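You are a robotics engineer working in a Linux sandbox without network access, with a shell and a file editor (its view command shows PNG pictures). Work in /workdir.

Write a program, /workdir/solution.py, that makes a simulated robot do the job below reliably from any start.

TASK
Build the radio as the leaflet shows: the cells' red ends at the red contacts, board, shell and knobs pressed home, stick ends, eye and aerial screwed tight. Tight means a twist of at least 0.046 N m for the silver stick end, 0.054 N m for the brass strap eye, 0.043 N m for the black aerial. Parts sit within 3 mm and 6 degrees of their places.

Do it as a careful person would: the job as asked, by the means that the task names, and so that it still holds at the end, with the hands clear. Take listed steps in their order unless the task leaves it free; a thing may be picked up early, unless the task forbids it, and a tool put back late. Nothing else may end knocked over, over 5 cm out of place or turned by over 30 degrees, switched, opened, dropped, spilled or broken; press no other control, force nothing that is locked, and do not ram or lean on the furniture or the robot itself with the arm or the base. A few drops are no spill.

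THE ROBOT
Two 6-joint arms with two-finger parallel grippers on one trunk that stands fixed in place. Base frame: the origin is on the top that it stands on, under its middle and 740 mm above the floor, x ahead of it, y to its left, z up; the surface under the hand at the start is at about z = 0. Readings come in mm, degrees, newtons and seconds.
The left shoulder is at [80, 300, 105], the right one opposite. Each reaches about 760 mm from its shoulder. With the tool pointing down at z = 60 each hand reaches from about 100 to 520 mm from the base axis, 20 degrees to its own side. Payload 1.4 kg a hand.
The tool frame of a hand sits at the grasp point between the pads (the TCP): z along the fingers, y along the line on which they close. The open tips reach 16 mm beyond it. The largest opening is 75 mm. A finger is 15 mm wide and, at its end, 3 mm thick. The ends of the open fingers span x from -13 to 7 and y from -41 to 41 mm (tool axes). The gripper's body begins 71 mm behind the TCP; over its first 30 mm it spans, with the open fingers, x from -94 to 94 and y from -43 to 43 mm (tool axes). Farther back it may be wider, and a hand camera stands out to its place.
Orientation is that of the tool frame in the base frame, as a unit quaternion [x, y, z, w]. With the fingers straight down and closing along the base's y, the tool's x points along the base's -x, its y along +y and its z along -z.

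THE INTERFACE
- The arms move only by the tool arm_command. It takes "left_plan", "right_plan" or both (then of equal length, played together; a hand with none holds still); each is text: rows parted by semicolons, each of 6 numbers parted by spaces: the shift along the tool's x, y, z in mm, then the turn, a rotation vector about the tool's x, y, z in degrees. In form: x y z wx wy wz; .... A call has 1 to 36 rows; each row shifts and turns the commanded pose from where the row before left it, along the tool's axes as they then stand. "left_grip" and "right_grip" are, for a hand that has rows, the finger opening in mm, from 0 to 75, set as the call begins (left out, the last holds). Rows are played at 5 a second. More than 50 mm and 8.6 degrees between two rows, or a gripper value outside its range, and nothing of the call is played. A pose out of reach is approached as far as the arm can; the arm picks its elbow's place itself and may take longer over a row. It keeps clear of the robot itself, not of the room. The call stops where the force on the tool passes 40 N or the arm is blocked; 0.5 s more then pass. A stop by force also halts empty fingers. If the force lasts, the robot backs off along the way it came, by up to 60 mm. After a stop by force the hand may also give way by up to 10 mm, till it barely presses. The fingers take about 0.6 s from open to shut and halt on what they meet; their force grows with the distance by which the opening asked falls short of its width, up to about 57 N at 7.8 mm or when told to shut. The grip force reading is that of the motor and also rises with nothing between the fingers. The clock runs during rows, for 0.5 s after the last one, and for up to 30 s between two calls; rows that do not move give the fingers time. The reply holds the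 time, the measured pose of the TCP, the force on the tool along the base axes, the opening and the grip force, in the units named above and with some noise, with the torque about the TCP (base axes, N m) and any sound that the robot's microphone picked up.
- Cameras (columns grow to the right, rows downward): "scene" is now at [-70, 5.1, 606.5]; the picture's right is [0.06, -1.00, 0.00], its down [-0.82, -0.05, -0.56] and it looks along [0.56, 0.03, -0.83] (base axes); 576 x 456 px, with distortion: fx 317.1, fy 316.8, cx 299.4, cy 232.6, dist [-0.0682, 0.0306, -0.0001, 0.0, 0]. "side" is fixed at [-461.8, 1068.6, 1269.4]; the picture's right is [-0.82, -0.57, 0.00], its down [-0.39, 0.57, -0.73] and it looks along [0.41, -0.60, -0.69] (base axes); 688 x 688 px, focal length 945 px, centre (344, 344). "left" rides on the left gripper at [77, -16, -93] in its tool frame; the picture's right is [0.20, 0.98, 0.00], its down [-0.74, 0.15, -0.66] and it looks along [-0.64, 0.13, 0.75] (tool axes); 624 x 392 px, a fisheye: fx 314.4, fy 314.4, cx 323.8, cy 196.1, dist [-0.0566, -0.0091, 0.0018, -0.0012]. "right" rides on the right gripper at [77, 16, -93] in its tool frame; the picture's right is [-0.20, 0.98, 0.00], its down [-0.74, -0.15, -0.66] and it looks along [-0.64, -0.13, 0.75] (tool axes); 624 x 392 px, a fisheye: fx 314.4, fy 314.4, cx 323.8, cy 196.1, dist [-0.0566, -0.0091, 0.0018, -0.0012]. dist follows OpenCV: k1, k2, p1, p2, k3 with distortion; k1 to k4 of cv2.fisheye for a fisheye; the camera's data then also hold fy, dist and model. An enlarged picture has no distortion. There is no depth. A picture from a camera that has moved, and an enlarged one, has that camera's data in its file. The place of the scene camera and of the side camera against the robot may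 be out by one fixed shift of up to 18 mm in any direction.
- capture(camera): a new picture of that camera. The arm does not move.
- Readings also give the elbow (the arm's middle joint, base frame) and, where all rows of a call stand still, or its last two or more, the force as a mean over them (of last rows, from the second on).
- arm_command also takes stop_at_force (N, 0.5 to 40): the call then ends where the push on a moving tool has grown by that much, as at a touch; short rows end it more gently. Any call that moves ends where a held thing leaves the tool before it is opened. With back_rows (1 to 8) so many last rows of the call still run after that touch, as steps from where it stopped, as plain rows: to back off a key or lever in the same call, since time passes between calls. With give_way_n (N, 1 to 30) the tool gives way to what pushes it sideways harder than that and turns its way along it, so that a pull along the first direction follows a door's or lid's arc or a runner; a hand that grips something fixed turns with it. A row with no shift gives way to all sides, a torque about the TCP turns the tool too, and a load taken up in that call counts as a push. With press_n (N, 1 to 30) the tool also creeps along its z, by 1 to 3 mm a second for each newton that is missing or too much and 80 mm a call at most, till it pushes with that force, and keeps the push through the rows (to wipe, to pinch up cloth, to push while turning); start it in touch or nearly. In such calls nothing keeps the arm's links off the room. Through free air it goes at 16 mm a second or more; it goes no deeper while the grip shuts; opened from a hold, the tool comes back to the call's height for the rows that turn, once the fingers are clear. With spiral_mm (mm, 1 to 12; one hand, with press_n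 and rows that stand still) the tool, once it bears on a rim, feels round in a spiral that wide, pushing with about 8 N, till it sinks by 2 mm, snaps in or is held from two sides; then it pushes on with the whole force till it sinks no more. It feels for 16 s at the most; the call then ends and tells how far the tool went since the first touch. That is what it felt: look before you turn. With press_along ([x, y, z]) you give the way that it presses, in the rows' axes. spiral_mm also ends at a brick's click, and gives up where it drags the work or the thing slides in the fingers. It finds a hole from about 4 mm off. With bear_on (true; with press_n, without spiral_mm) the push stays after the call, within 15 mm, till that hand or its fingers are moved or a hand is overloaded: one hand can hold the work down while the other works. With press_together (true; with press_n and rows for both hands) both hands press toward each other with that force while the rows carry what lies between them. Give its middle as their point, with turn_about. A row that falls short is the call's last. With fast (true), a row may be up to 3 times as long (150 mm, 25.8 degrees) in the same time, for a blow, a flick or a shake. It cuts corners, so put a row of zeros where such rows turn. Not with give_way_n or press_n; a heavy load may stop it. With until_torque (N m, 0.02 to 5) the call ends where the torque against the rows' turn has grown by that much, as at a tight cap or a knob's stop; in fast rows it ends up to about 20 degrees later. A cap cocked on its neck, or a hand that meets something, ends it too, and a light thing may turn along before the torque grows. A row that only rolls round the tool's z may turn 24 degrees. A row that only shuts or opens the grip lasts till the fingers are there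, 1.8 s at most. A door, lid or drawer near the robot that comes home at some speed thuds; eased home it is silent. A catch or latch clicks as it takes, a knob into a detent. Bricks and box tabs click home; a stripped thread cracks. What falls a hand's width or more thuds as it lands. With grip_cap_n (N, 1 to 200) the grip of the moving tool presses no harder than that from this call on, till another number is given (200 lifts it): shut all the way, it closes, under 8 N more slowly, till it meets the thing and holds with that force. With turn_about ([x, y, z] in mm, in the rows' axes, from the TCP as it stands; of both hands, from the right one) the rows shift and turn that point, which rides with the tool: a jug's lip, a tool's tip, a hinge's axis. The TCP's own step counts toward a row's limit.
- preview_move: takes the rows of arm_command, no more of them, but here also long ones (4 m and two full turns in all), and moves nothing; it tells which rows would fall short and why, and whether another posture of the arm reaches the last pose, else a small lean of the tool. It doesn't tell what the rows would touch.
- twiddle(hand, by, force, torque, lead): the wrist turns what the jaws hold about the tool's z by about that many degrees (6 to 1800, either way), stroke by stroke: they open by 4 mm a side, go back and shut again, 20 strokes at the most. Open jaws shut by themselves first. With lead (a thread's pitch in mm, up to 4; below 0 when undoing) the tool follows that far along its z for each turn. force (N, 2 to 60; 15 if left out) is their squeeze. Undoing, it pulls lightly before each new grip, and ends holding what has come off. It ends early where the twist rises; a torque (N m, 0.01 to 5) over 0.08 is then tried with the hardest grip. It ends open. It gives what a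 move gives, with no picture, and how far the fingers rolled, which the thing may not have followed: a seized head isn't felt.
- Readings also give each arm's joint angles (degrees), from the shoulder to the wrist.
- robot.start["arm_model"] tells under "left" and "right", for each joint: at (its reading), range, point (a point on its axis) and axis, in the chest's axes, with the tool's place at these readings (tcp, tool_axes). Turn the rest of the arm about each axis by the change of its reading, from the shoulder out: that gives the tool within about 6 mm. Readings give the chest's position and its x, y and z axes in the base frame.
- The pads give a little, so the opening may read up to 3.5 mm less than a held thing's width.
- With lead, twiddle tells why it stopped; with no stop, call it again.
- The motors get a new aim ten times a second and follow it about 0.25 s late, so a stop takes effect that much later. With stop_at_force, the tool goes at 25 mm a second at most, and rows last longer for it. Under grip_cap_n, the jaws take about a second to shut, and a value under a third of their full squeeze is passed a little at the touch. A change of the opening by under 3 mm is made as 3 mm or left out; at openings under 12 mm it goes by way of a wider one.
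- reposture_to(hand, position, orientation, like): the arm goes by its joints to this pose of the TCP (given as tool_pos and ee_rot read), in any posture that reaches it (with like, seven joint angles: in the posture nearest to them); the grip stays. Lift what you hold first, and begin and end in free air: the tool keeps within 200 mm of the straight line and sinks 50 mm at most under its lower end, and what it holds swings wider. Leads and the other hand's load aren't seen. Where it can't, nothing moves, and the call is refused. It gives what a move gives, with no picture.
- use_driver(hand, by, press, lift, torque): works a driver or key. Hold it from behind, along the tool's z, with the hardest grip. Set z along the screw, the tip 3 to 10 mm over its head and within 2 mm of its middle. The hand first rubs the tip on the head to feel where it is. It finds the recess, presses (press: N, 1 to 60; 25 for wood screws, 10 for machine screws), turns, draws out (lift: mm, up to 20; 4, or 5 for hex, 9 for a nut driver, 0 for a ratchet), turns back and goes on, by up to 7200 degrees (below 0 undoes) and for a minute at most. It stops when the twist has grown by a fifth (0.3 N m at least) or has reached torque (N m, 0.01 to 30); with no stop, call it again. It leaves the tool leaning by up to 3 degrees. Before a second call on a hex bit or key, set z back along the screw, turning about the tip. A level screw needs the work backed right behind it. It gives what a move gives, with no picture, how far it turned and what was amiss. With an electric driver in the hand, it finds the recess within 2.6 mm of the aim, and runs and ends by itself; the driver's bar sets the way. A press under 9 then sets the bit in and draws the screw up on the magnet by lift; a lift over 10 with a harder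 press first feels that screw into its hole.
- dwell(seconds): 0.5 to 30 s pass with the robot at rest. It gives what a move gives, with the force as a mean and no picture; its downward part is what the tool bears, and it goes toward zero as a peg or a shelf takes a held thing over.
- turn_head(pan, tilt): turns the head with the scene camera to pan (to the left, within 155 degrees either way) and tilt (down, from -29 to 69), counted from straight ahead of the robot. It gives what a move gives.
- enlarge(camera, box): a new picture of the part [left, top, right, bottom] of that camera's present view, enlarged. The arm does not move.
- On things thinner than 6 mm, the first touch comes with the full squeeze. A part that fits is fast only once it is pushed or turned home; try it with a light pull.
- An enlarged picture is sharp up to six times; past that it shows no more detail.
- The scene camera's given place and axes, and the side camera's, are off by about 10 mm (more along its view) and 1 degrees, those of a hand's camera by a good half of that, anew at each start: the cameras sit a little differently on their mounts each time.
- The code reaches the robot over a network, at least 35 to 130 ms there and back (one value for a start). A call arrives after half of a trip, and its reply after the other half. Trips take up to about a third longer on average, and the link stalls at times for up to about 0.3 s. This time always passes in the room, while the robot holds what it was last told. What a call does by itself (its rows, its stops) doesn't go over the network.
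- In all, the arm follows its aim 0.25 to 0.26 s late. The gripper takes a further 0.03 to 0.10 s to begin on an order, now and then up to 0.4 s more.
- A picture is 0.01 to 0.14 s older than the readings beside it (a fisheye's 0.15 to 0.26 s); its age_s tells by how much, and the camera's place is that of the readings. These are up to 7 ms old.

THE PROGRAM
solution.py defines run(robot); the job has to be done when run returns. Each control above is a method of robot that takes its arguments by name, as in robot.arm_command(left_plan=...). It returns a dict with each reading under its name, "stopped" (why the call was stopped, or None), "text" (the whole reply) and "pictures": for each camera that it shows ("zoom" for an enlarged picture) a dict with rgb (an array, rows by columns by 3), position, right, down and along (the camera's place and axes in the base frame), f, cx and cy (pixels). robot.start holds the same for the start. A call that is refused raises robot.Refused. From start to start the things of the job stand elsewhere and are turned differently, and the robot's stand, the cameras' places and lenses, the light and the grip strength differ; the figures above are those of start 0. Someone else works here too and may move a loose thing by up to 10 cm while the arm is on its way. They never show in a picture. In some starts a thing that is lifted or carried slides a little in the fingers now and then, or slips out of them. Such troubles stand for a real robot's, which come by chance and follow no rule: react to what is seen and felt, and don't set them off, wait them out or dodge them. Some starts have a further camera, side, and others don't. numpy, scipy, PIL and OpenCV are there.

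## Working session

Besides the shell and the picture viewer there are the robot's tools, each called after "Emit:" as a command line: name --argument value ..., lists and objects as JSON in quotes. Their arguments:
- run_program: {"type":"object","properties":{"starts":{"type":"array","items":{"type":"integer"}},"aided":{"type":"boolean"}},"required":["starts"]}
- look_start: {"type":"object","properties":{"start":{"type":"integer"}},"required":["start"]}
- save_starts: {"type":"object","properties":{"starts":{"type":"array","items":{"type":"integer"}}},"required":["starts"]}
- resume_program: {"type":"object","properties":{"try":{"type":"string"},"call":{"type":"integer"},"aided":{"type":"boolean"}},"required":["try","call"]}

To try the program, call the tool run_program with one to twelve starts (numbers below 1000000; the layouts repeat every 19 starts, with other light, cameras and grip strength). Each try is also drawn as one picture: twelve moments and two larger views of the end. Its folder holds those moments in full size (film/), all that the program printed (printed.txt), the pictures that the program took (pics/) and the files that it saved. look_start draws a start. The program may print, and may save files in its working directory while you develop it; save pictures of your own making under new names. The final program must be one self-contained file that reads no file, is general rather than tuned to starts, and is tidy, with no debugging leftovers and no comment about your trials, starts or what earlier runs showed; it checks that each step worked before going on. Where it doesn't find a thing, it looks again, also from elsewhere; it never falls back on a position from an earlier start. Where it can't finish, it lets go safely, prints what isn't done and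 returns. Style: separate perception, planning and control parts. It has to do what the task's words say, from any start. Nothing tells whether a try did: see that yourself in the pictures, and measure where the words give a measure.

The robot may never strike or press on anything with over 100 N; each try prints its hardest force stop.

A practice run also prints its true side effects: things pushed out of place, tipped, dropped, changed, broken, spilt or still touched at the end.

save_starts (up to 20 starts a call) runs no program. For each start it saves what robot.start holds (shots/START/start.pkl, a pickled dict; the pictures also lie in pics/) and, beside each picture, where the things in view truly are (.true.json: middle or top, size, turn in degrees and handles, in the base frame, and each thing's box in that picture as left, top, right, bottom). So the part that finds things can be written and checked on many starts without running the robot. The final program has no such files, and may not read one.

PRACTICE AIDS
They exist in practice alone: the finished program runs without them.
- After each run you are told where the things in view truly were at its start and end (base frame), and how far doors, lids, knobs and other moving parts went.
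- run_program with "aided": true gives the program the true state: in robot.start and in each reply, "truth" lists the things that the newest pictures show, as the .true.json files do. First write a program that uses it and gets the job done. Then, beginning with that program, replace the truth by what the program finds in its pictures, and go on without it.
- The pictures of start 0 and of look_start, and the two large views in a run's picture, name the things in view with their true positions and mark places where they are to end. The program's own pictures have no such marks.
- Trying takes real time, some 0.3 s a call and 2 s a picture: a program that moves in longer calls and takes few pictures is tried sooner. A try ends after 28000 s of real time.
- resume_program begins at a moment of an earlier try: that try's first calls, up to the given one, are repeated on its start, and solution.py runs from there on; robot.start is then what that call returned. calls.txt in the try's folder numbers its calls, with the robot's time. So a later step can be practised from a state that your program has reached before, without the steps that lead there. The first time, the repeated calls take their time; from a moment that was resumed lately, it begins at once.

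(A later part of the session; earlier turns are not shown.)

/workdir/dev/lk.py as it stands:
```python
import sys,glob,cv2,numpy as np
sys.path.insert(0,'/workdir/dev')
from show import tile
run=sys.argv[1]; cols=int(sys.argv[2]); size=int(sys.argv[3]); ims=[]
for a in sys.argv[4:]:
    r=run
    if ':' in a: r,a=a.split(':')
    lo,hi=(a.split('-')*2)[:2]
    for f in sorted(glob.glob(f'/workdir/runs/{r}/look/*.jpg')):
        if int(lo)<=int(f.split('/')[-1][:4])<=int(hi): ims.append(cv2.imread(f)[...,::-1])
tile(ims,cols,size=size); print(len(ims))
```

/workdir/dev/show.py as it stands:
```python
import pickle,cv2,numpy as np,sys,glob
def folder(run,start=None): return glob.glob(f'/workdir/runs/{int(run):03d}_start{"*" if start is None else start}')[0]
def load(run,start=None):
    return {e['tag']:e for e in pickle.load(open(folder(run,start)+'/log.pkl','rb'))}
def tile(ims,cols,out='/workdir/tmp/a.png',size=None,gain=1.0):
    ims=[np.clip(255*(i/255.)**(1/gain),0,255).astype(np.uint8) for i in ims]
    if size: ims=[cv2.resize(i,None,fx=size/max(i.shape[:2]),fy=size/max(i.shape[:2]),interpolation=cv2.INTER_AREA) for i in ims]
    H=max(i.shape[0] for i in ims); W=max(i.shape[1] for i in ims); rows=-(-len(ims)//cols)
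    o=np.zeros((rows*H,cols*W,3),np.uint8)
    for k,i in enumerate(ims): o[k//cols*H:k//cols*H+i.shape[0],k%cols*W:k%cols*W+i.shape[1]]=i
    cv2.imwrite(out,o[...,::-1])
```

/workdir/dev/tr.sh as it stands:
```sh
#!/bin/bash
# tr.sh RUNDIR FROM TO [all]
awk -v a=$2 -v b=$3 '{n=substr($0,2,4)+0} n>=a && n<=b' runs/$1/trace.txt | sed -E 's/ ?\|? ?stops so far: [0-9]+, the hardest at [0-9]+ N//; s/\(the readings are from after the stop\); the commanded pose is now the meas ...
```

View /workdir/tmp/a.png

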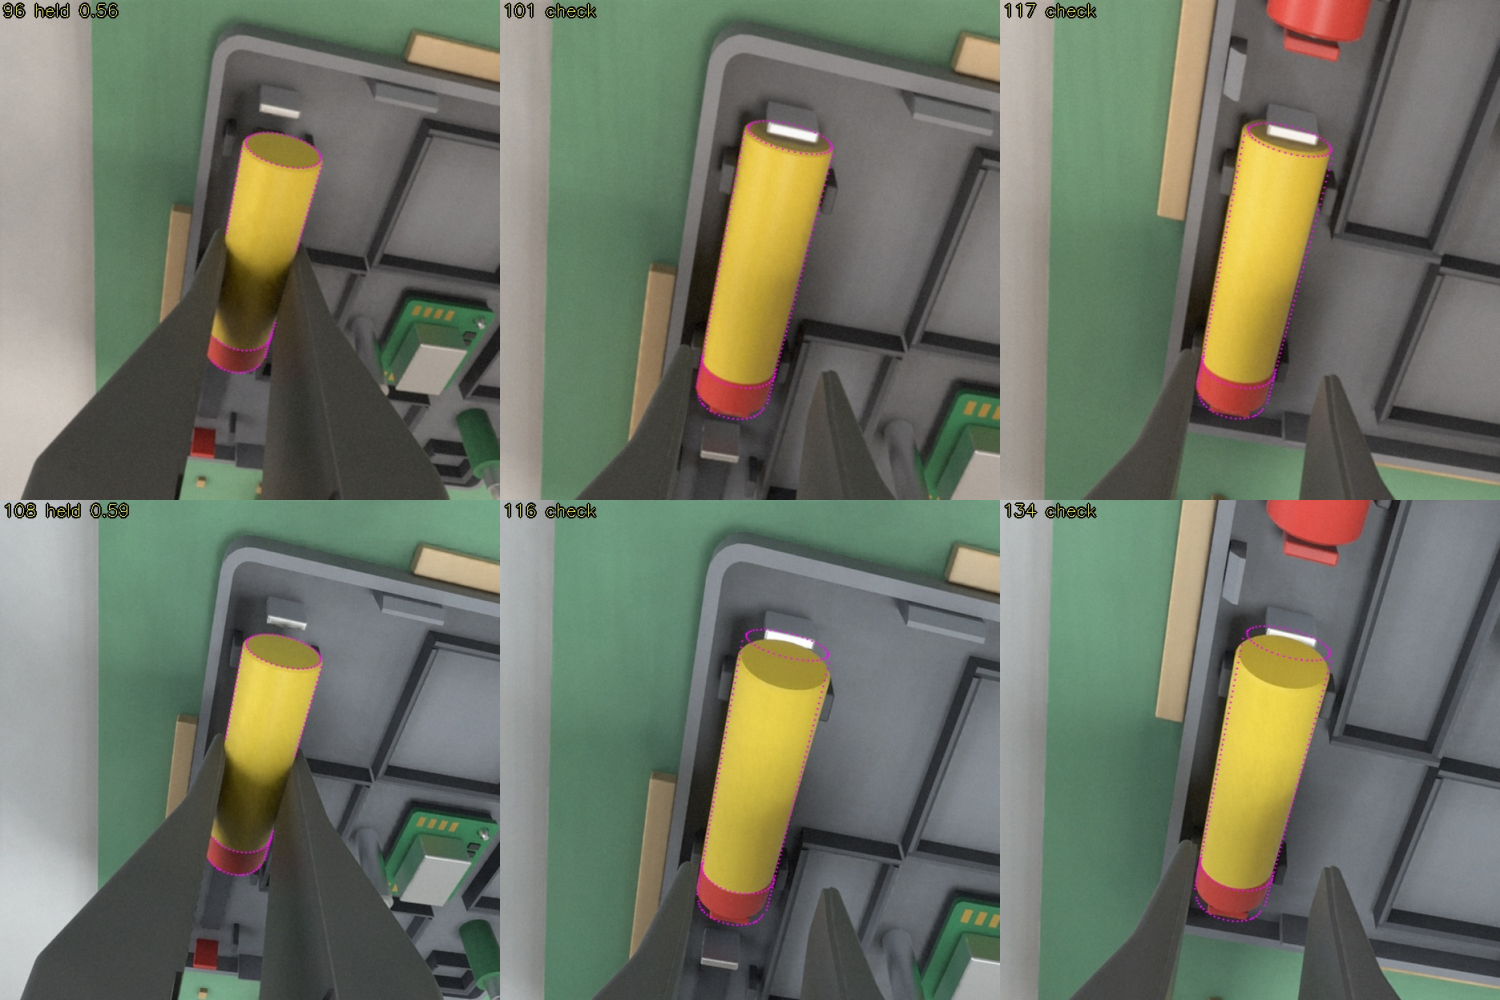

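```bash
cd /workdir && tail -n 2 runs/018_start*/printed.txt; W=220 dev/tr.sh 018_start8 286 600 | grep -v "line_up\|take \|set_down\|aim \|radio seen\|insert " | cut -c1-200 | sed 's/arm_com//'
```

```text
==> runs/018_start17/printed.txt <==
287 front shell the left arm stopped short: stopped in row 4 (left hand): the held thing left the tool; the commanded pose is now the measured one
real 975 cpu 56

==> runs/018_start2/printed.txt <==
339 knob the left arm stopped short: out of reach
real 2363 cpu 105

==> runs/018_start8/printed.txt <==
465 stick end the stick end is not where it was
real 2297 cpu 158
[ 286 600.5] saw front shell 0.64 [325. 506.5 21.8] up [-0.01 -0.01 1. ] vs truth [-1.2 0.9 0.8]
[ 290 607.5] . l  1 {'grip_cap_n': 30.0, 'left_grip': 0.0} [268.3 491.98 43.46] F [-1.3, -0.5, -0.1] w 36.7 26.8 
[ 293 613.0] held front shell 0.61 moved [-1.74 -0.34 0.14] [ 0.12 -0.22 -0.15] vs truth [-0.5 1.2 0.9]
[ 295 615.2] held front shell 0.61 moved [-0.04 0.09 -0. ] [ 0.21 -0.12 0.03] vs truth [0.3 1.3 1.4]
[ 297 619.2] . l  8 {'stop_at_force': 8} [257.21 142.76 57.78] F [0.0, 0.2, 0.3] w 36.7 26.8 
[ 297 619.2] gap -0.2 [-0.24 -0.32]
[ 300 622.3] check front shell (([-1.03, -0.66, 2.62, 0.22, 0.01, 0.28]), (0.8400604496220461)) seat vs truth [ 1. 0. -1.5]
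[ 303 628.2] . l  5 {'press_n': 10} [330.47 142.44 62.64] F [-1.8, 0.2, 8.1] w 0.0 0.4 
[ 304 629.8] . l  5 {'press_n': 20} [330.48 142.71 60.59] F [0.6, -3.4, 19.1] w 0.0 0.9 heard: snap
[ 305 632.4] . l  10 {'press_n': 30} [328.44 144.37 55.47] F [-0.6, -4.2, 32.0] w 0.0 0.2 
[ 307 634.2] check front shell (([-1.06, -0.18, 1.84, -0.01, 0.01, 0.35]), (0.8319866045380029)) seat vs truth [ 0. 0. -0.5]
[ 310 646.6] saw strap eye 0.64 [395.8 305. 17.4] up [ 0.59 -0.81 0. ] vs truth [0.6 0.4 1.4]
[ 312 654.8] saw strap eye 0.72 [395.1 303.1 18.3] up [ 0.58 -0.81 0. ] vs truth [-0.2 -1.5 2.3]
[ 317 666.2] . l  1 {'grip_cap_n': 30.0, 'left_grip': 0.0} [389.31 300.18 31.28] F [-1.9, -0.4, -0.3] w 14.8 29.4 
[ 320 670.7] held strap eye 0.46 moved [-0.03 0.11 0.14] [ 0.02 -0.01 0.1 ] vs truth [0.6 0.5 1.3]
[ 326 682.3] saw strap eye 0.59 [309.4 371. 17. ] up [ 0.58 -0.82 0.01] vs truth [ 0.1 -0.5 1. ]
[ 330 693.7] . l  1 {'grip_cap_n': 30.0, 'left_grip': 0.0} [308.93 374.32 30.44] F [-0.9, -0.1, -0.5] w 14.8 30.1 
[ 333 700.7] held strap eye 0.56 moved [1.95 0.03 0.19] [-0.31 -0.06 -0.08] vs truth [-0. -2.1 1.1]
[ 339 709.2] saw strap eye 0.65 [358.2 460.3 21.4] up [-0. -0. 1.] vs truth [ 1. -0.3 0.4]
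[ 343 716.3] . l  1 {'grip_cap_n': 30.0, 'left_grip': 0.0} [358.76 460.67 26.66] F [-1.6, -0.9, -0.2] w 14.8 28.4 
[ 346 722.6] held strap eye 0.54 moved [-0.67 0.46 -0.11] [-0.18 0.01 -0.11] vs truth [ 0.4 -1.1 -0.2]
[ 348 724.6] held strap eye 0.57 moved [-0.03 -0.07 0.04] [ 0.01 -0. -0.06] vs truth [-0.1 -1.1 -0.5]
[ 350 727.7] . l  6 {'stop_at_force': 8} [303.27 141.69 70.42] F [-1.8, 1.7, -1.0] w 14.8 28.4 stopped in row 4 (left hand): the force on the tool changed by as much as was asked; the commanded
[ 350 727.7] gap 6.6 [-0.48 0.59]
[ 351 729.3] . l  5 {'press_n': 5} [303.27 141.88 69.9 ] F [0.5, 0.6, 4.4] w 14.8 28.4 
[ 352 729.3] held strap eye 0.55 moved [-0.07 0.08 0.11] [-0.34 -0.55 -0.03] vs truth [ 1.3 -1.9 -1.1]
[ 353 813.7] . l twiddle 2 {'hand': 'left', 'by': 720, 'force': 20, 'torque': 0.1, 'lead': 0.8} [303.11 140.06 65.85] F [1.9, -1.3, 0.1] w 74.9 0.1 fingers rolled: 430.0 | strokes: 5
[ 353 813.7] gap 2.0 [-0.63 -1.05]
[ 355 899.9] . l twiddle 2 {'hand': 'left', 'by': 720, 'force': 20, 'torque': 0.1, 'lead': 0.8} [302.08 140. 63.22] F [2.0, -1.0, 0.9] w 74.9 0.2 fingers rolled: 137.0 | strokes: 3
[ 355 899.9] gap -0.6 [-1.66 -1.11]
[ 357 984.6] . l twiddle 2 {'hand': 'left', 'by': 720, 'force': 20, 'torque': 0.1, 'lead': 0.8} [304.81 141.08 63.87] F [1.9, -2.1, -1.3] w 74.9 0.1 fingers rolled: 281.0 | strokes: 5
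[ 357 984.6] gap 0.0 [ 1.06 -0.03]
[ 361 989.2] check strap eye (([0.02, 0.31, 0.98, 0.3 , 0.13, 0.15]), (0.609433568676715)) seat vs truth [ 1. 1. -1.8]
[ 363 995.0] saw knob 0.82 [270.1 329.7 16. ] up [-0. -0. 1.] vs truth [ 0.9 0.1 -0. ]
[ 367 1001.9] . l  1 {'grip_cap_n': 30.0, 'left_grip': 0.0} [269.71 329.96 27.28] F [-1.1, -0.6, 1.1] w 16.0 29.2 
[ 370 1007.5] held knob 0.74 moved [-0.15 0.33 0.27] [ 0.07 -0. 0. ] vs truth [ 0.5 -1.4 -1. ]
[ 372 1009.9] held knob 0.77 moved [-0.13 0.16 0.23] [0.09 0.06 0. ] vs truth [ 0.2 -1.7 -1. ]
[ 375 1015.1] . l  6 {'stop_at_force': 8} [369.37 185.68 74.62] F [-2.8, 0.8, 0.0] w 16.0 29.3 stopped in row 5 (left hand): the force on the tool changed by as much as was asked; the commanded
[ 375 1015.1] gap 6.9 [-0.03 0.27]
[ 376 1032.3] . l  5 {'press_n': 10, 'spiral_mm': 3} [369.39 184.54 73.66] F [0.9, -0.1, 10.0] w 16.0 29.2 the left tool went since the first touch: [0.4, 0.2, 0.1]
[ 376 1032.3] gap 6.0
[ 377 1034.9] . l  10 {'press_n': 25} [368.33 188.34 68.78] F [-0.5, -0.7, 24.5] w 16.0 29.3 
[ 380 1037.6] check knob (([-0.05, -0.05, 3.06, 0.12, 0.26, 0. ]), (0.126762503186733)) seat vs truth [ 8. -9. 1.3]
[ 382 1043.3] saw knob 0.65 [306.8 276.5 15.7] up [ 0. 0.01 -1. ] vs truth [ 0.5 -0. -0.3]
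[ 384 1048.2] saw knob 0.44 [306.1 276.1 16.1] up [0. 0.01 1. ] vs truth [-0.2 -0.5 0.1]
[ 386 1051.6] saw knob 0.69 [307.1 276.8 16.4] up [-0. 0.01 1. ] vs truth [0.8 0.2 0.4]
[ 391 1060.2] . l  1 {'grip_cap_n': 30.0, 'left_grip': 0.0} [306.6 276.17 28.84] F [0.1, -0.4, -0.1] w 15.6 29.5 
[ 394 1064.8] held knob 0.74 moved [0.1 0.28 0.36] [-0.12 -0.04 0. ] vs truth [ 1.1 0.8 -0. ]
[ 396 1066.8] held knob 0.74 moved [-0.13 0.05 0.29] [-0.17 0.02 0. ] vs truth [ 0.3 -0. -0.8]
[ 399 1072.3] . l  6 {'stop_at_force': 8} [370.26 95.95 68.39] F [2.3, -1.2, 5.2] w 15.6 29.2 
[ 399 1072.3] gap -0.7 [-0.81 -0.1 ]
[ 400 1074.9] . l  10 {'press_n': 25} [369.31 95.4 60.45] F [0.6, 3.0, 24.4] w 16.0 29.4 heard: snap
[ 403 1077.7] check knob (([ 0.25, 0.06, -0.78, 0.29, 0.42, -0. ]), (0.7511295272952738)) seat vs truth [1. 1. 0.3]
[ 405 1085.3] saw stick end 0.66 [ 384.2 -193.7 16.4] up [ 1. -0.01 0. ] vs truth [ 1.8 -1.3 2.4]
[ 407 1093.6] saw stick end 0.65 [ 383.9 -193.9 15.4] up [ 1. -0. -0.01] vs truth [ 1.5 -1.5 1.4]
[ 412 1105.3] . l  1 {'grip_cap_n': 30.0, 'left_grip': 0.0} [ 388.17 -181.76 26.53] F [1.7, -0.6, 1.7] w 10.5 26.6 
[ 416 1117.2] held stick end 0.92 moved [-1.31 0.25 0.62] [-0.08 7.6 0. ] vs truth [-0.2 -1.5 0.3]
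[ 422 1127.1] saw stick end 0.39 [319.7 364.2 18.3] up [-0.01 -0. 1. ] vs truth [ 0.4 -0.3 0.3]
[ 424 1129.3] saw stick end 0.38 [319.4 365. 18.7] up [-0.01 -0.01 1. ] vs truth [0.1 0.4 0.7]
[ 428 1136.2] . l  1 {'grip_cap_n': 30.0, 'left_grip': 0.0} [319.74 364.34 30.27] F [3.1, 2.0, 1.3] w 10.9 30.4 
[ 431 1140.9] held stick end 0.61 moved [-0.26 0.18 -0.01] [-0.09 -0.04 -0. ] vs truth [ 0.3 -0. 0.4]
[ 433 1143.0] held stick end 0.59 moved [-0.03 0.1 0.08] [-0.03 0.05 0. ] vs truth [ 0.7 -0.4 0.2]
[ 435 1146.7] . l  7 {'stop_at_force': 8} [319.08 194.01 76.21] F [-1.4, -0.2, 0.6] w 10.9 30.1 stopped in row 6 (left hand): the force on the tool changed by as much as was asked; the commande
[ 435 1146.7] gap 3.3 [ 0.52 -0.25]
[ 436 1148.2] . l  5 {'press_n': 5} [319.49 194.64 75.81] F [-2.6, 1.0, 2.4] w 10.9 29.7 
[ 437 1148.2] held stick end 0.56 moved [-0.03 0.04 -0.18] [-0.22 0.54 0. ] vs truth [1.2 0.3 0.3]
[ 438 1240.0] . l twiddle 2 {'hand': 'left', 'by': 720, 'force': 20, 'torque': 0.1, 'lead': 0.8} [321.67 197.16 69.39] F [-0.1, 0.0, 0.9] w 74.9 0.1 fingers rolled: 337.0 | strokes: 7
[ 438 1240.0] gap -3.5 [3.11 2.9 ]
[ 440 1303.3] . l twiddle 2 {'hand': 'left', 'by': 720, 'force': 20, 'torque': 0.1, 'lead': 0.8} [313.72 190.22 62.18] F [-3.0, 0.0, 0.1] w 74.9 0.1 the force on the tool changed by as much as was ask
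[ 440 1303.3] gap -10.7 [-4.84 -4.04]
[ 444 1308.2] check stick end (([-0.48, 0.21, 3.31, -0.79, 0. , -0. ]), (0.7397728483553777)) seat vs truth [ 0. 1. -3.6]
[ 448 1328.4] saw stick end 0.58 [ 389.6 -256.5 13.1] up [ 1. -0. -0.] vs truth [ 0.1 0.9 -0.9]
[ 450 1335.9] saw stick end 0.7 [ 388.2 -256.5 16.4] up [ 1. -0.06 -0.08] vs truth [-1.2 0.9 2.4]
[ 455 1347.2] . r  1 {'grip_cap_n': 30.0, 'right_grip': 0.0} [ 392.19 -256.41 29.38] F [0.7, -0.8, 0.4] w 10.9 26.2 
[ 458 1351.7] held stick end 0.46 moved [1.57 0.31 0.34] [-0.15 -0.24 -0. ] vs truth [-0.6 0.1 2.4]
[ 465 1372.0] survey
[ 471 1392.3] saw stick end 0.72 [ 316.6 -138.8 13.7] up [ 1. 0. -0.02] vs truth [-0.9 0.6 -0.3]
[ 473 1400.9] saw stick end 0.67 [ 317.4 -140.4 14.2] up [ 1. 0. -0.01] vs truth [ 0. -1. 0.2]
[ 477 1409.5] . r  1 {'grip_cap_n': 30.0, 'right_grip': 0.0} [ 313.43 -152.24 25.78] F [-1.9, -0.4, -0.3] w 10.9 28.4 
[ 480 1417.4] held stick end 0.8 moved [-1.92 -0.02 -0.31] [0.24 0.91 0. ] vs truth [-0.4 1.2 -0.7]
[ 488 1439.2] saw stick end 0.45 [269.4 -71.8 18.5] up [0.01 0.01 1. ] vs truth [ 1. -0.3 0.5]
[ 492 1445.9] . l  1 {'grip_cap_n': 30.0, 'left_grip': 0.0} [270.2 -72.4 30.35] F [0.2, -0.9, -0.2] w 10.9 29.4 
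[ 495 1450.9] held stick end 0.65 moved [-0.46 0.43 -0.17] [ 0.23 -0.1 0. ] vs truth [ 1. -0.5 -0.1]
[ 497 1452.9] held stick end 0.67 moved [ 0.04 0.04 -0.08] [ 0.09 -0.11 0. ] vs truth [ 1. -0.5 -1.1]
[ 502 1462.3] . l  6 {'stop_at_force': 8} [319.76 85.97 75.97] F [-1.3, 1.2, -0.7] w 10.9 28.5 stopped in row 6 (left hand): the force on the tool changed by as much as was asked; the commanded
[ 502 1462.3] gap 3.1 [ 0.4 -0.46]
[ 503 1463.9] . l  5 {'press_n': 5} [319.87 86.28 75.37] F [2.0, -0.7, 6.5] w 10.9 28.8 
[ 504 1463.9] held stick end 0.83 moved [ 0.12 -0.06 -0.27] [ 0.15 -0.51 0. ] vs truth [ 0.6 -0.1 -0.6]
[ 505 1500.3] . l twiddle 2 {'hand': 'left', 'by': 720, 'force': 20, 'torque': 0.1, 'lead': 0.8} [319.37 86.08 76.69] F [-0.6, 0.9, -0.5] w 11.3 17.2 the arm has no room for the strokes fingers rolled
[ 505 1500.3] gap 3.8 [ 0.02 -0.35]
[ 509 1503.5] check stick end (([-0.01, 0.27, 4.7 , 0.02, -0.97, 0. ]), (0.7096971707196327)) seat vs truth [ 1. -0. -4.6]
[ 511 1509.7] saw aerial 0.81 [458.5 -8.9 49. ] up [ 0. -0. 1.] vs truth [ 2.2 -0.5 1. ]
[ 513 1511.7] saw aerial 0.84 [458.1 -8.9 49.1] up [0. 0. 1.] vs truth [ 1.7 -0.5 1.1]
[ 517 1517.8] . l  1 {'grip_cap_n': 30.0, 'left_grip': 0.0} [455.53 -7.09 29.92] F [4.6, -3.8, 6.1] w 12.9 29.6 
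[ 520 1521.7] held aerial 0.78 moved [ 0.5 0.23 -0.7 ] [ 0.09 0.17 -0. ] vs truth [ 1.1 -0.2 1.3]
[ 522 1523.8] held aerial 0.76 moved [ 0.14 -0.03 -0.66] [-0.01 -0.01 0. ] vs truth [0.4 0.7 1.5]
[ 525 1529.0] . l  7 {'stop_at_force': 8} [368.7 143.07 75.62] F [1.2, -1.0, 3.3] w 12.9 29.8 stopped in row 4 (left hand): the force on the tool changed by as much as was asked; the commanded 
[ 525 1529.0] gap 8.5 [0.38 0.27]
[ 526 1530.6] . l  5 {'press_n': 5} [368.7 142.35 75.42] F [-0.8, 0.7, 3.7] w 12.9 29.3 
[ 527 1530.6] held aerial 0.77 moved [ 0.68 -0.11 -0.44] [ 0.3 -0.08 0. ] vs truth [-0.9 -1. 1.8]
[ 528 1547.8] . l twiddle 2 {'hand': 'left', 'by': 720, 'force': 20, 'torque': 0.1, 'lead': 0.8} [366.04 141.93 71.29] F [-0.3, -0.3, 0.5] w 0.0 18.7 the grip shut on nothing fingers rolled: 39.0 | st
[ 528 1547.8] gap 4.2 [-2.28 -0.87]
[ 532 1550.5] check aerial (([ 0.24, 0.01, -0.17, 1.11, 0.75, -0. ]), (0.15652242737473626)) seat vs truth [-105. 38. 72.4]
```

```bash
cd /workdir && grep -h "twiddle" runs/018_start2/trace.txt runs/018_start8/trace.txt | sed -E "s/\{'hand[^}]*\}//; s/stops so far[^|]*\|//; s/  */ /g" | cut -c1-330; export PYTHONPATH=$PYTHONPATH:/workdir/dev; cat > tmp/c2.py <<'E'
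from lib import *
import glob
for run in ('018_start2','018_start8'):
    last={}
    for f in sorted(glob.glob(f'/workdir/runs/{run}/keep/*.pkl')):
        d=pickle.load(open(f,'rb'))
        if d['n']<300: continue
        for t in d['truth']:
            if any(k in t['name'] for k in ('eye','knob','stick','aerial')) and d.get('kind') and d['kind'] in t['name'] and t['centre'][2]>45:
                s=str({k:v for k,v in t.items() if k not in('box','name','picture','boxes')})
                if last.get(t['name'])!=s: print(run[-2:],d['n'],d['tag'],t['name'],s[:150]); last[t['name']]=s
print(t)
E
python tmp/c2.py | cut -c1-220 | head -70
```

```text
[ 316 697.0] . l twiddle 2 [248.05 137.01 66.53] F [-0.8, -0.4, 0.4] w 44.9 0.2 fingers rolled: 720.0 | strokes: 6
[ 318 743.4] . l twiddle 2 [250.72 137.8 67.52] F [0.5, 0.1, 0.3] w 44.9 0.1 the twist at the wrist rose to the torque asked for fingers rolled: 346.0 | strokes: 5 | stopped: the twist at the wrist rose to the torque asked for
[ 407 993.8] . l twiddle 2 [256.82 194.84 82.62] F [0.2, -0.6, -0.7] w 58.8 0.0 fingers rolled: 640.0 | strokes: 5
[ 409 1062.0] . l twiddle 2 [258.25 195.22 87.64] F [-0.7, 1.5, -0.1] w 38.8 0.0 fingers rolled: 720.0 | strokes: 5
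[ 411 1066.3] . l twiddle 2 [258.23 194.13 88.05] F [-1.3, 1.0, -1.7] w 0.0 0.2 the jaws are shut, and hold nothing fingers rolled: 0.0 | strokes: 0 | stopped: the jaws are shut, and hold nothing
[ 458 1231.4] . l twiddle 2 [261.99 86.54 78.72] F [-0.3, 0.3, -1.1] w 75.1 0.1 fingers rolled: 619.0 | strokes: 6
[ 460 1295.3] . l twiddle 2 [258.45 85.89 84.87] F [1.1, 0.5, -1.1] w 19.7 0.8 fingers rolled: 620.0 | strokes: 6
[ 462 1360.2] . l twiddle 2 [258.18 89.98 87.04] F [1.6, -1.8, 0.5] w 18.7 0.1 fingers rolled: 541.0 | strokes: 6
[ 487 1458.3] . l twiddle 2 [315.11 135.85 69.34] F [0.5, 0.3, -0.1] w 20.4 0.1 fingers rolled: 720.0 | strokes: 6
[ 489 1502.6] . l twiddle 2 [315.54 137.47 69.36] F [-1.3, 0.3, -1.2] w 20.7 0.0 the twist at the wrist rose to the torque asked for fingers rolled: 338.0 | strokes: 6 | stopped: the twist at the wrist rose to the torque asked for
[ 353 813.7] . l twiddle 2 [303.11 140.06 65.85] F [1.9, -1.3, 0.1] w 74.9 0.1 fingers rolled: 430.0 | strokes: 5
[ 355 899.9] . l twiddle 2 [302.08 140. 63.22] F [2.0, -1.0, 0.9] w 74.9 0.2 fingers rolled: 137.0 | strokes: 3
[ 357 984.6] . l twiddle 2 [304.81 141.08 63.87] F [1.9, -2.1, -1.3] w 74.9 0.1 fingers rolled: 281.0 | strokes: 5
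[ 438 1240.0] . l twiddle 2 [321.67 197.16 69.39] F [-0.1, 0.0, 0.9] w 74.9 0.1 fingers rolled: 337.0 | strokes: 7
[ 440 1303.3] . l twiddle 2 [313.72 190.22 62.18] F [-3.0, 0.0, 0.1] w 74.9 0.1 the force on the tool changed by as much as was asked; the commanded pose is now the measured one stopped: the force on the tool changed by as much as was asked; the commanded pose is now the measured one | fingers rolled: 181.0 | strokes: 3
[ 505 1500.3] . l twiddle 2 [319.37 86.08 76.69] F [-0.6, 0.9, -0.5] w 11.3 17.2 the arm has no room for the strokes fingers rolled: 113.0 | strokes: 5 | stopped: the arm has no room for the strokes
[ 528 1547.8] . l twiddle 2 [366.04 141.93 71.29] F [-0.3, -0.3, 0.5] w 0.0 18.7 the grip shut on nothing fingers rolled: 39.0 | strokes: 1 | stopped: the grip shut on nothing
t2 308 held brass strap eye {'centre': [253.0, 140.0, 88.0], 'size': [17.0, 16.0, 25.0], 'yaw': -66.0, 'tilt': 1, 'foot_top_z': [75.0, 101.0]}
t2 310 held brass strap eye {'centre': [253.0, 140.0, 72.0], 'size': [17.0, 16.0, 25.0], 'yaw': -66.0, 'tilt': 1, 'foot_top_z': [59.0, 85.0]}
t2 315 held brass strap eye {'centre': [254.0, 141.0, 60.0], 'size': [17.0, 16.0, 25.0], 'yaw': -67.0, 'tilt': 0, 'foot_top_z': [48.0, 73.0]}
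t2 322 check brass strap eye {'centre': [253.0, 141.0, 58.0], 'size': [17.0, 16.0, 25.0], 'yaw': -67.0, 'tilt': 0, 'foot_top_z': [45.0, 71.0]}
t2 331 held black knob {'centre': [317.0, 185.0, 87.0], 'size': [17.0, 17.0, 16.0], 'yaw': 75.0, 'tilt': 1, 'foot_top_z': [79.0, 95.0]}
t2 333 held black knob {'centre': [319.0, 185.0, 73.0], 'size': [17.0, 17.0, 16.0], 'yaw': 74.0, 'tilt': 1, 'foot_top_z': [64.0, 81.0]}
t2 343 look black knob {'centre': [311.0, 198.0, 53.0], 'size': [17.0, 17.0, 16.0], 'yaw': 29.0, 'tilt': 90, 'foot_top_z': [42.0, 65.0]}
t2 350 held black knob {'centre': [320.0, 98.0, 88.0], 'size': [17.0, 17.0, 16.0], 'yaw': 115.0, 'tilt': 0, 'foot_top_z': [80.0, 96.0]}
t2 352 held black knob {'centre': [311.0, 198.0, 53.0], 'size': [17.0, 17.0, 16.0], 'yaw': 29.0, 'tilt': 90, 'foot_top_z': [42.0, 65.0]}
t2 352 held black knob {'centre': [320.0, 95.0, 71.0], 'size': [17.0, 17.0, 16.0], 'yaw': 115.0, 'tilt': 0, 'foot_top_z': [63.0, 79.0]}
t2 359 check black knob {'centre': [311.0, 198.0, 53.0], 'size': [17.0, 17.0, 16.0], 'yaw': 29.0, 'tilt': 90, 'foot_top_z': [42.0, 65.0]}
t2 359 check black knob {'centre': [319.0, 96.0, 54.0], 'size': [17.0, 17.0, 16.0], 'yaw': 119.0, 'tilt': 0, 'foot_top_z': [46.0, 62.0]}
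t2 400 held silver stick end {'centre': [269.0, 194.0, 90.0], 'size': [12.0, 12.0, 20.0], 'yaw': 149.0, 'tilt': 1, 'foot_top_z': [80.0, 100.0]}
t2 402 held silver stick end {'centre': [268.0, 195.0, 77.0], 'size': [12.0, 12.0, 20.0], 'yaw': 149.0, 'tilt': 1, 'foot_top_z': [67.0, 87.0]}
t2 406 held silver stick end {'centre': [268.0, 194.0, 64.0], 'size': [12.0, 12.0, 20.0], 'yaw': 148.0, 'tilt': 0, 'foot_top_z': [54.0, 74.0]}
t2 415 check silver stick end {'centre': [269.0, 194.0, 62.0], 'size': [12.0, 12.0, 20.0], 'yaw': -131.0, 'tilt': 0, 'foot_top_z': [52.0, 72.0]}
t2 450 held silver stick end {'centre': [270.0, 85.0, 93.0], 'size': [12.0, 12.0, 20.0], 'yaw': -26.0, 'tilt': 1, 'foot_top_z': [83.0, 103.0]}
t2 452 held silver stick end {'centre': [269.0, 194.0, 62.0], 'size': [12.0, 12.0, 20.0], 'yaw': -131.0, 'tilt': 0, 'foot_top_z': [52.0, 72.0]}
t2 452 held silver stick end {'centre': [268.0, 87.0, 76.0], 'size': [12.0, 12.0, 20.0], 'yaw': -26.0, 'tilt': 1, 'foot_top_z': [65.0, 86.0]}
t2 457 held silver stick end {'centre': [269.0, 194.0, 62.0], 'size': [12.0, 12.0, 20.0], 'yaw': -131.0, 'tilt': 0, 'foot_top_z': [52.0, 72.0]}
t2 457 held silver stick end {'centre': [268.0, 87.0, 64.0], 'size': [12.0, 12.0, 20.0], 'yaw': -26.0, 'tilt': 0, 'foot_top_z': [54.0, 74.0]}
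t2 466 check silver stick end {'centre': [269.0, 194.0, 62.0], 'size': [12.0, 12.0, 20.0], 'yaw': -131.0, 'tilt': 0, 'foot_top_z': [52.0, 72.0]}
t2 466 check silver stick end {'centre': [268.0, 87.0, 61.0], 'size': [12.0, 12.0, 20.0], 'yaw': 6.0, 'tilt': 0, 'foot_top_z': [51.0, 71.0]}
t2 468 look black aerial {'centre': [405.0, -10.0, 48.0], 'size': [14.0, 14.0, 79.0], 'yaw': -90.0, 'tilt': 0, 'foot_top_z': [8.0, 87.0]}
t2 480 held black aerial {'centre': [318.0, 141.0, 120.0], 'size': [14.0, 14.0, 79.0], 'yaw': 171.0, 'tilt': 1, 'foot_top_z': [81.0, 160.0]}
t2 482 held black aerial {'centre': [319.0, 140.0, 101.0], 'size': [14.0, 14.0, 79.0], 'yaw': 170.0, 'tilt': 1, 'foot_top_z': [62.0, 141.0]}
t2 486 held black aerial {'centre': [319.0, 140.0, 89.0], 'size': [14.0, 14.0, 79.0], 'yaw': 170.0, 'tilt': 0, 'foot_top_z': [49.0, 128.0]}
t2 493 check black aerial {'centre': [319.0, 140.0, 87.0], 'size': [14.0, 14.0, 79.0], 'yaw': 171.0, 'tilt': 0, 'foot_top_z': [47.0, 126.0]}
t8 346 held brass strap eye {'centre': [304.0, 141.0, 88.0], 'size': [17.0, 16.0, 25.0], 'yaw': -1.0, 'tilt': 0, 'foot_top_z': [76.0, 101.0]}
t8 348 held brass strap eye {'centre': [303.0, 140.0, 75.0], 'size': [17.0, 16.0, 25.0], 'yaw': -1.0, 'tilt': 1, 'foot_top_z': [63.0, 88.0]}
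t8 352 held brass strap eye {'centre': [301.0, 142.0, 65.0], 'size': [17.0, 16.0, 25.0], 'yaw': -1.0, 'tilt': 3, 'foot_top_z': [52.0, 79.0]}
t8 361 check brass strap eye {'centre': [303.0, 139.0, 59.0], 'size': [17.0, 16.0, 25.0], 'yaw': -116.0, 'tilt': 0, 'foot_top_z': [46.0, 71.0]}
t8 370 held black knob {'centre': [369.0, 187.0, 87.0], 'size': [17.0, 17.0, 16.0], 'yaw': 74.0, 'tilt': 0, 'foot_top_z': [79.0, 95.0]}
t8 372 held black knob {'centre': [368.0, 184.0, 72.0], 'size': [17.0, 17.0, 16.0], 'yaw': 73.0, 'tilt': 0, 'foot_top_z': [64.0, 80.0]}
t8 380 check black knob {'centre': [362.0, 193.0, 53.0], 'size': [17.0, 17.0, 16.0], 'yaw': 36.0, 'tilt': 90, 'foot_top_z': [42.0, 65.0]}
t8 394 held black knob {'centre': [369.0, 97.0, 86.0], 'size': [17.0, 17.0, 16.0], 'yaw': -94.0, 'tilt': 0, 'foot_top_z': [78.0, 94.0]}
t8 396 held black knob {'centre': [362.0, 193.0, 53.0], 'size': [17.0, 17.0, 16.0], 'yaw': 36.0, 'tilt': 90, 'foot_top_z': [42.0, 65.0]}
t8 396 held black knob {'centre': [370.0, 97.0, 73.0], 'size': [17.0, 17.0, 16.0], 'yaw': -93.0, 'tilt': 0, 'foot_top_z': [64.0, 81.0]}
t8 403 check black knob {'centre': [362.0, 193.0, 53.0], 'size': [17.0, 17.0, 16.0], 'yaw': 36.0, 'tilt': 90, 'foot_top_z': [42.0, 65.0]}
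t8 403 check black knob {'centre': [369.0, 95.0, 54.0], 'size': [17.0, 17.0, 16.0], 'yaw': -94.0, 'tilt': 0, 'foot_top_z': [46.0, 62.0]}
t8 431 held silver stick end {'centre': [320.0, 193.0, 92.0], 'size': [12.0, 12.0, 20.0], 'yaw': -4.0, 'tilt': 1, 'foot_top_z': [82.0, 103.0]}
t8 433 held silver stick end {'centre': [316.0, 194.0, 77.0], 'size': [12.0, 12.0, 20.0], 'yaw': -5.0, 'tilt': 1, 'foot_top_z': [67.0, 87.0]}
t8 437 held silver stick end {'centre': [318.0, 193.0, 64.0], 'size': [12.0, 12.0, 20.0], 'yaw': -4.0, 'tilt': 0, 'foot_top_z': [54.0, 74.0]}
t8 444 check silver stick end {'centre': [319.0, 193.0, 63.0], 'size': [12.0, 12.0, 20.0], 'yaw': -148.0, 'tilt': 0, 'foot_top_z': [53.0, 73.0]}
t8 495 held silver stick end {'centre': [317.0, 87.0, 92.0], 'size': [12.0, 12.0, 20.0], 'yaw': -104.0, 'tilt': 1, 'foot_top_z': [82.0, 102.0]}
t8 497 held silver stick end {'centre': [319.0, 193.0, 63.0], 'size': [12.0, 12.0, 20.0], 'yaw': -148.0, 'tilt': 0, 'foot_top_z': [53.0, 73.0]}
t8 497 held silver stick end {'centre': [318.0, 86.0, 79.0], 'size': [12.0, 12.0, 20.0], 'yaw': -104.0, 'tilt': 1, 'foot_top_z': [68.0, 89.0]}
t8 504 held silver stick end {'centre': [319.0, 193.0, 63.0], 'size': [12.0, 12.0, 20.0], 'yaw': -148.0, 'tilt': 0, 'foot_top_z': [53.0, 73.0]}
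t8 504 held silver stick end {'centre': [318.0, 85.0, 64.0], 'size': [12.0, 12.0, 20.0], 'yaw': -104.0, 'tilt': 0, 'foot_top_z': [54.0, 74.0]}
t8 509 check silver stick end {'centre': [319.0, 193.0, 63.0], 'size': [12.0, 12.0, 20.0], 'yaw': -148.0, 'tilt': 0, 'foot_top_z': [53.0, 73.0]}
t8 509 check silver stick end {'centre': [318.0, 86.0, 64.0], 'size': [12.0, 12.0, 20.0], 'yaw': 146.0, 'tilt': 0, 'foot_top_z': [54.0, 74.0]}
t8 511 look black aerial {'centre': [455.0, -10.0, 48.0], 'size': [14.0, 14.0, 79.0], 'yaw': -90.0, 'tilt': 0, 'foot_top_z': [8.0, 87.0]}
t8 520 held black aerial {'centre': [368.0, 140.0, 113.0], 'size': [14.0, 14.0, 79.0], 'yaw': -79.0, 'tilt': 1, 'foot_top_z': [74.0, 153.0]}
t8 522 held black aerial {'centre': [369.0, 140.0, 103.0], 'size': [14.0, 14.0, 79.0], 'yaw': -78.0, 'tilt': 0, 'foot_top_z': [64.0, 143.0]}
t8 527 held black aerial {'centre': [369.0, 141.0, 94.0], 'size': [14.0, 14.0, 79.0], 'yaw': -78.0, 'tilt': 1, 'foot_top_z': [55.0, 134.0]}
{'name': 'black aerial', 'centre': [475.0, 102.0, 14.0], 'size': [14.0, 14.0, 79.0], 'yaw': -19.0, 'tilt': 93, 'foot_top_z': [3.0, 26.0]}
```

```bash
cd /workdir
cat dev/pm.py; ls runs/*/keep | grep -c "look\|held\|check"; for r in runs/01*; do echo -n "$r $(ls $r/keep 2>/dev/null | grep -c look) ; "; done
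```

```text
# parametric part models for dimension fitting
O=(0,0)
def m_gimbal(p,col='blue'):
    s=Shape(1.0).box(O,(42-p['b'],42-p['b']),p['b']/2,p['h'],col)
    R=(p['dr']**2+(p['dh']-p['h'])**2)/(2*(p['dh']-p['h'])); a0=np.arcsin(min(1,p['dr']/R))
    prof=[(p['dh']-R+R*np.cos(a),R*np.sin(a)) for a in np.linspace(a0,.2,5)]
    s.lathe(O,prof,(0,)); s.lathe(O,[(prof[-1][0],p['cr']),(p['ch'],p['cr']),(p['ch'],p['sr']),(47-p['tl'],p['sr']),(47,p['tr'])],(1,4)); return s
def m_module(p):
    s=Shape(1.0).box(O,(44-p['b'],26-p['b']),p['b']/2,p['h'],'purple')
    return s.lathe(O,[(p['h'],p['cr']),(p['ch'],p['cr']),(p['ch'],p['sr']),(p['t']-p['tl'],p['sr']),(p['t'],p['tr'])],(0,1,4))
def m_switch(p):
    s=Shape(1.0).box(O,(16-p['b'],20-p['b']),p['b']/2,p['h'],'orange')
    return s.lathe((p['x'],p['y']),[(p['h'],p['cr']),(p['ch'],p['cr']),(p['ch'],p['sr']),(p['t']-p['tl'],p['sr2']),(p['t'],p['tr'])],(0,1,4))
def m_display(p):
    s=Shape(1.0).box(O,(54-p['b'],20-p['b']),p['b']/2,p['h'],'black',False); z=p['z']
    s.rectangle([0,0,z],(p['sw'],p['sh'])).rectangle([p['ax'],p['ay'],z],(p['aw'],p['ah'])).rectangle([p['bx'],p['by'],z],(p['bw'],p['bh'])).rectangle([p['cx'],p['cy'],z],(p['cw'],p['ch'])); return s
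def m_board(p):
    s=Shape(1.0); t=p['t']; s.rectangle([0,0,t],(42,32),p['r']).rectangle([0,0,0],(42,32),p['r']).block(O,(41.4,31.4),0,t)
    s.box((0,p['sy']),(p['sw'],p['sl']),t,p['sh'],'silver')
    for k in(-1,1):
        s.arc([k*p['hx'],p['hy'],t],p['hr'])
        for i in range(4): s.rectangle([k*p['px'],p['py']+i*p['pd'],t],(p['pw'],p['pl']))
    for i in range(6): s.rectangle([(i-2.5)*p['kd'],p['ky'],p['kh']],(p['kw'],p['kl']))
    return s
def m_end(p):
    s=Shape(.7).lathe(O,[(0,p['r']-p['c0']),(p['c0'],p['r']),(p['h']-p['c'],p['r']),(p['h'],p['rt'])],(0,2,3),'silver'); return s.arc([0,0,0],p['hr'])
def m_knob(p):
    s=Shape(.8).lathe(O,[(0,p['r']),(p['h']-p['c'],p['r']),(p['h'],p['rt'])],(0,1,2),'black'); return s.arc([0,0,0],p['hr'])
def m_eye(p):
    s=Shape(.8).lathe(O,[(0,p['r']),(p['h']-p['c'],p['r']),(p['h'],p['rt'])],(0,1,2),'brass').arc([0,0,0],p['hr'])
    return s.add(Shape(.8).hoop(np.zeros(3),p['R'],p['w'],'brass'),pose((0,0,p['z']),rot_x(90)))
def m_aerial(p):
    return Shape(1.2).lathe(O,[(0,p['r']),(p['h'],p['r'])],(0,1),'brass').lathe(O,[(p['h'],p['r1']),(p['z2'],p['r2']),(p['t']-p['c'],p['r3']),(p['t'],p['r4'])],(3,),'black')
def m_cell(p):
    L=p['L']/2; r=p['r']; c=p['c']
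    return Shape(1.2).lathe(O,[(-L,r-c),(c-L,r),(p['z'],r)],(0,2),'yellow').lathe(O,[(p['z'],r),(L-c,r),(L,r-c)],(2,),'red').arc([0,0,L],p['hr'])
def m_shell(p):
    s=Shape(1.5); h=p['h']; t=p['t']; r=p['r']
    s.rectangle([0,0,h],(180,156),r).rectangle([0,0,0],(180,156),r)
    s.solid([np.r_[a*(90-r),b*(78-r),z]+r*d for a in(-1,1) for b in(-1,1) for z in(0,h) for d in circle(16)])
    for k in(-1,1):
        s.arc([k*p['gx'],p['gy'],p['gz']],p['gr']).arc([k*p['gx'],p['gy'],p['gz']],p['go'])
        s.arc([k*p['sx'],p['sy'],h],p['sr']).arc([k*p['px'],p['py'],h],p['pr'])
    s.arc([0,p['ay'],h],p['ar']).arc([0,p['ey'],h],p['er']).rectangle([0,p['wy'],h],(p['ww'],p['wl']))
    return s
P0=dict(gimbal=dict(b=.3,h=26,dr=15,dh=36,cr=3.5,ch=40,sr=2,tl=1.2,tr=1.2),
 module=dict(b=.3,h=26,cr=4,ch=36,sr=2.8,t=43,tl=1.3,tr=1.8),
 switch=dict(b=.3,h=26,x=0,y=0,cr=3.5,ch=34,sr=2,sr2=2.1,t=48,tl=1.2,tr=1.3),
 display=dict(b=.3,h=28,z=28,sw=46,sh=14,ax=-11,ay=0,aw=16,ah=9,bx=10,by=2.5,bw=20,bh=2.5,cx=7,cy=-2.5,cw=14,ch=2.5),
 board=dict(t=3,r=2,sy=-3,sw=24,sl=16,sh=14,hx=17,hy=11,hr=2,px=17.5,py=-12,pd=4.2,pw=4,pl=2.2,kd=4,ky=10.5,kh=4.3,kw=2.6,kl=3.6),
 end=dict(r=6,c0=.3,h=20,c=1.3,rt=4.7,hr=2.2),knob=dict(r=8.6,h=16,c=1.2,rt=7.3,hr=3.2),
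 eye=dict(r=8,h=11,c=1.2,rt=6.8,hr=2.8,R=6.3,w=1.4,z=17),aerial=dict(r=6.7,h=10,r1=5.8,z2=40,r2=5.2,t=79,c=2,r3=4.2,r4=2.8),
 cell=dict(L=65,r=9,c=.5,z=22,hr=4),
 shell=dict(h=25,t=3,r=7.5,gx=54,gy=4,gz=25.3,gr=16,go=20,sx=73,sy=56,sr=4.6,px=44,py=55,pr=4.8,ay=55,ar=4.8,ey=-11,er=4.8,wy=-33,ww=42,wl=15))
MODEL={k:globals()['m_'+k] for k in P0}
def kind_of(name): return [k for k in P0 if k in name.split()[-1]][0]
296
runs/010_start4 0 ; runs/011_start11 0 ; runs/011_start4 2 ; runs/012_start11 0 ; runs/012_start13 0 ; runs/012_start4 0 ; runs/012_start5 0 ; runs/013_start0 0 ; runs/013_start11 0 ; runs/014_start0 10 ; runs/014_start11 8 ; runs/015_start0 0 ; runs/016_start0 0 ; runs/017_start0 0 ; runs/018_start17 16 ; runs/018_start2 31 ; runs/018_start8 36 ; 
```

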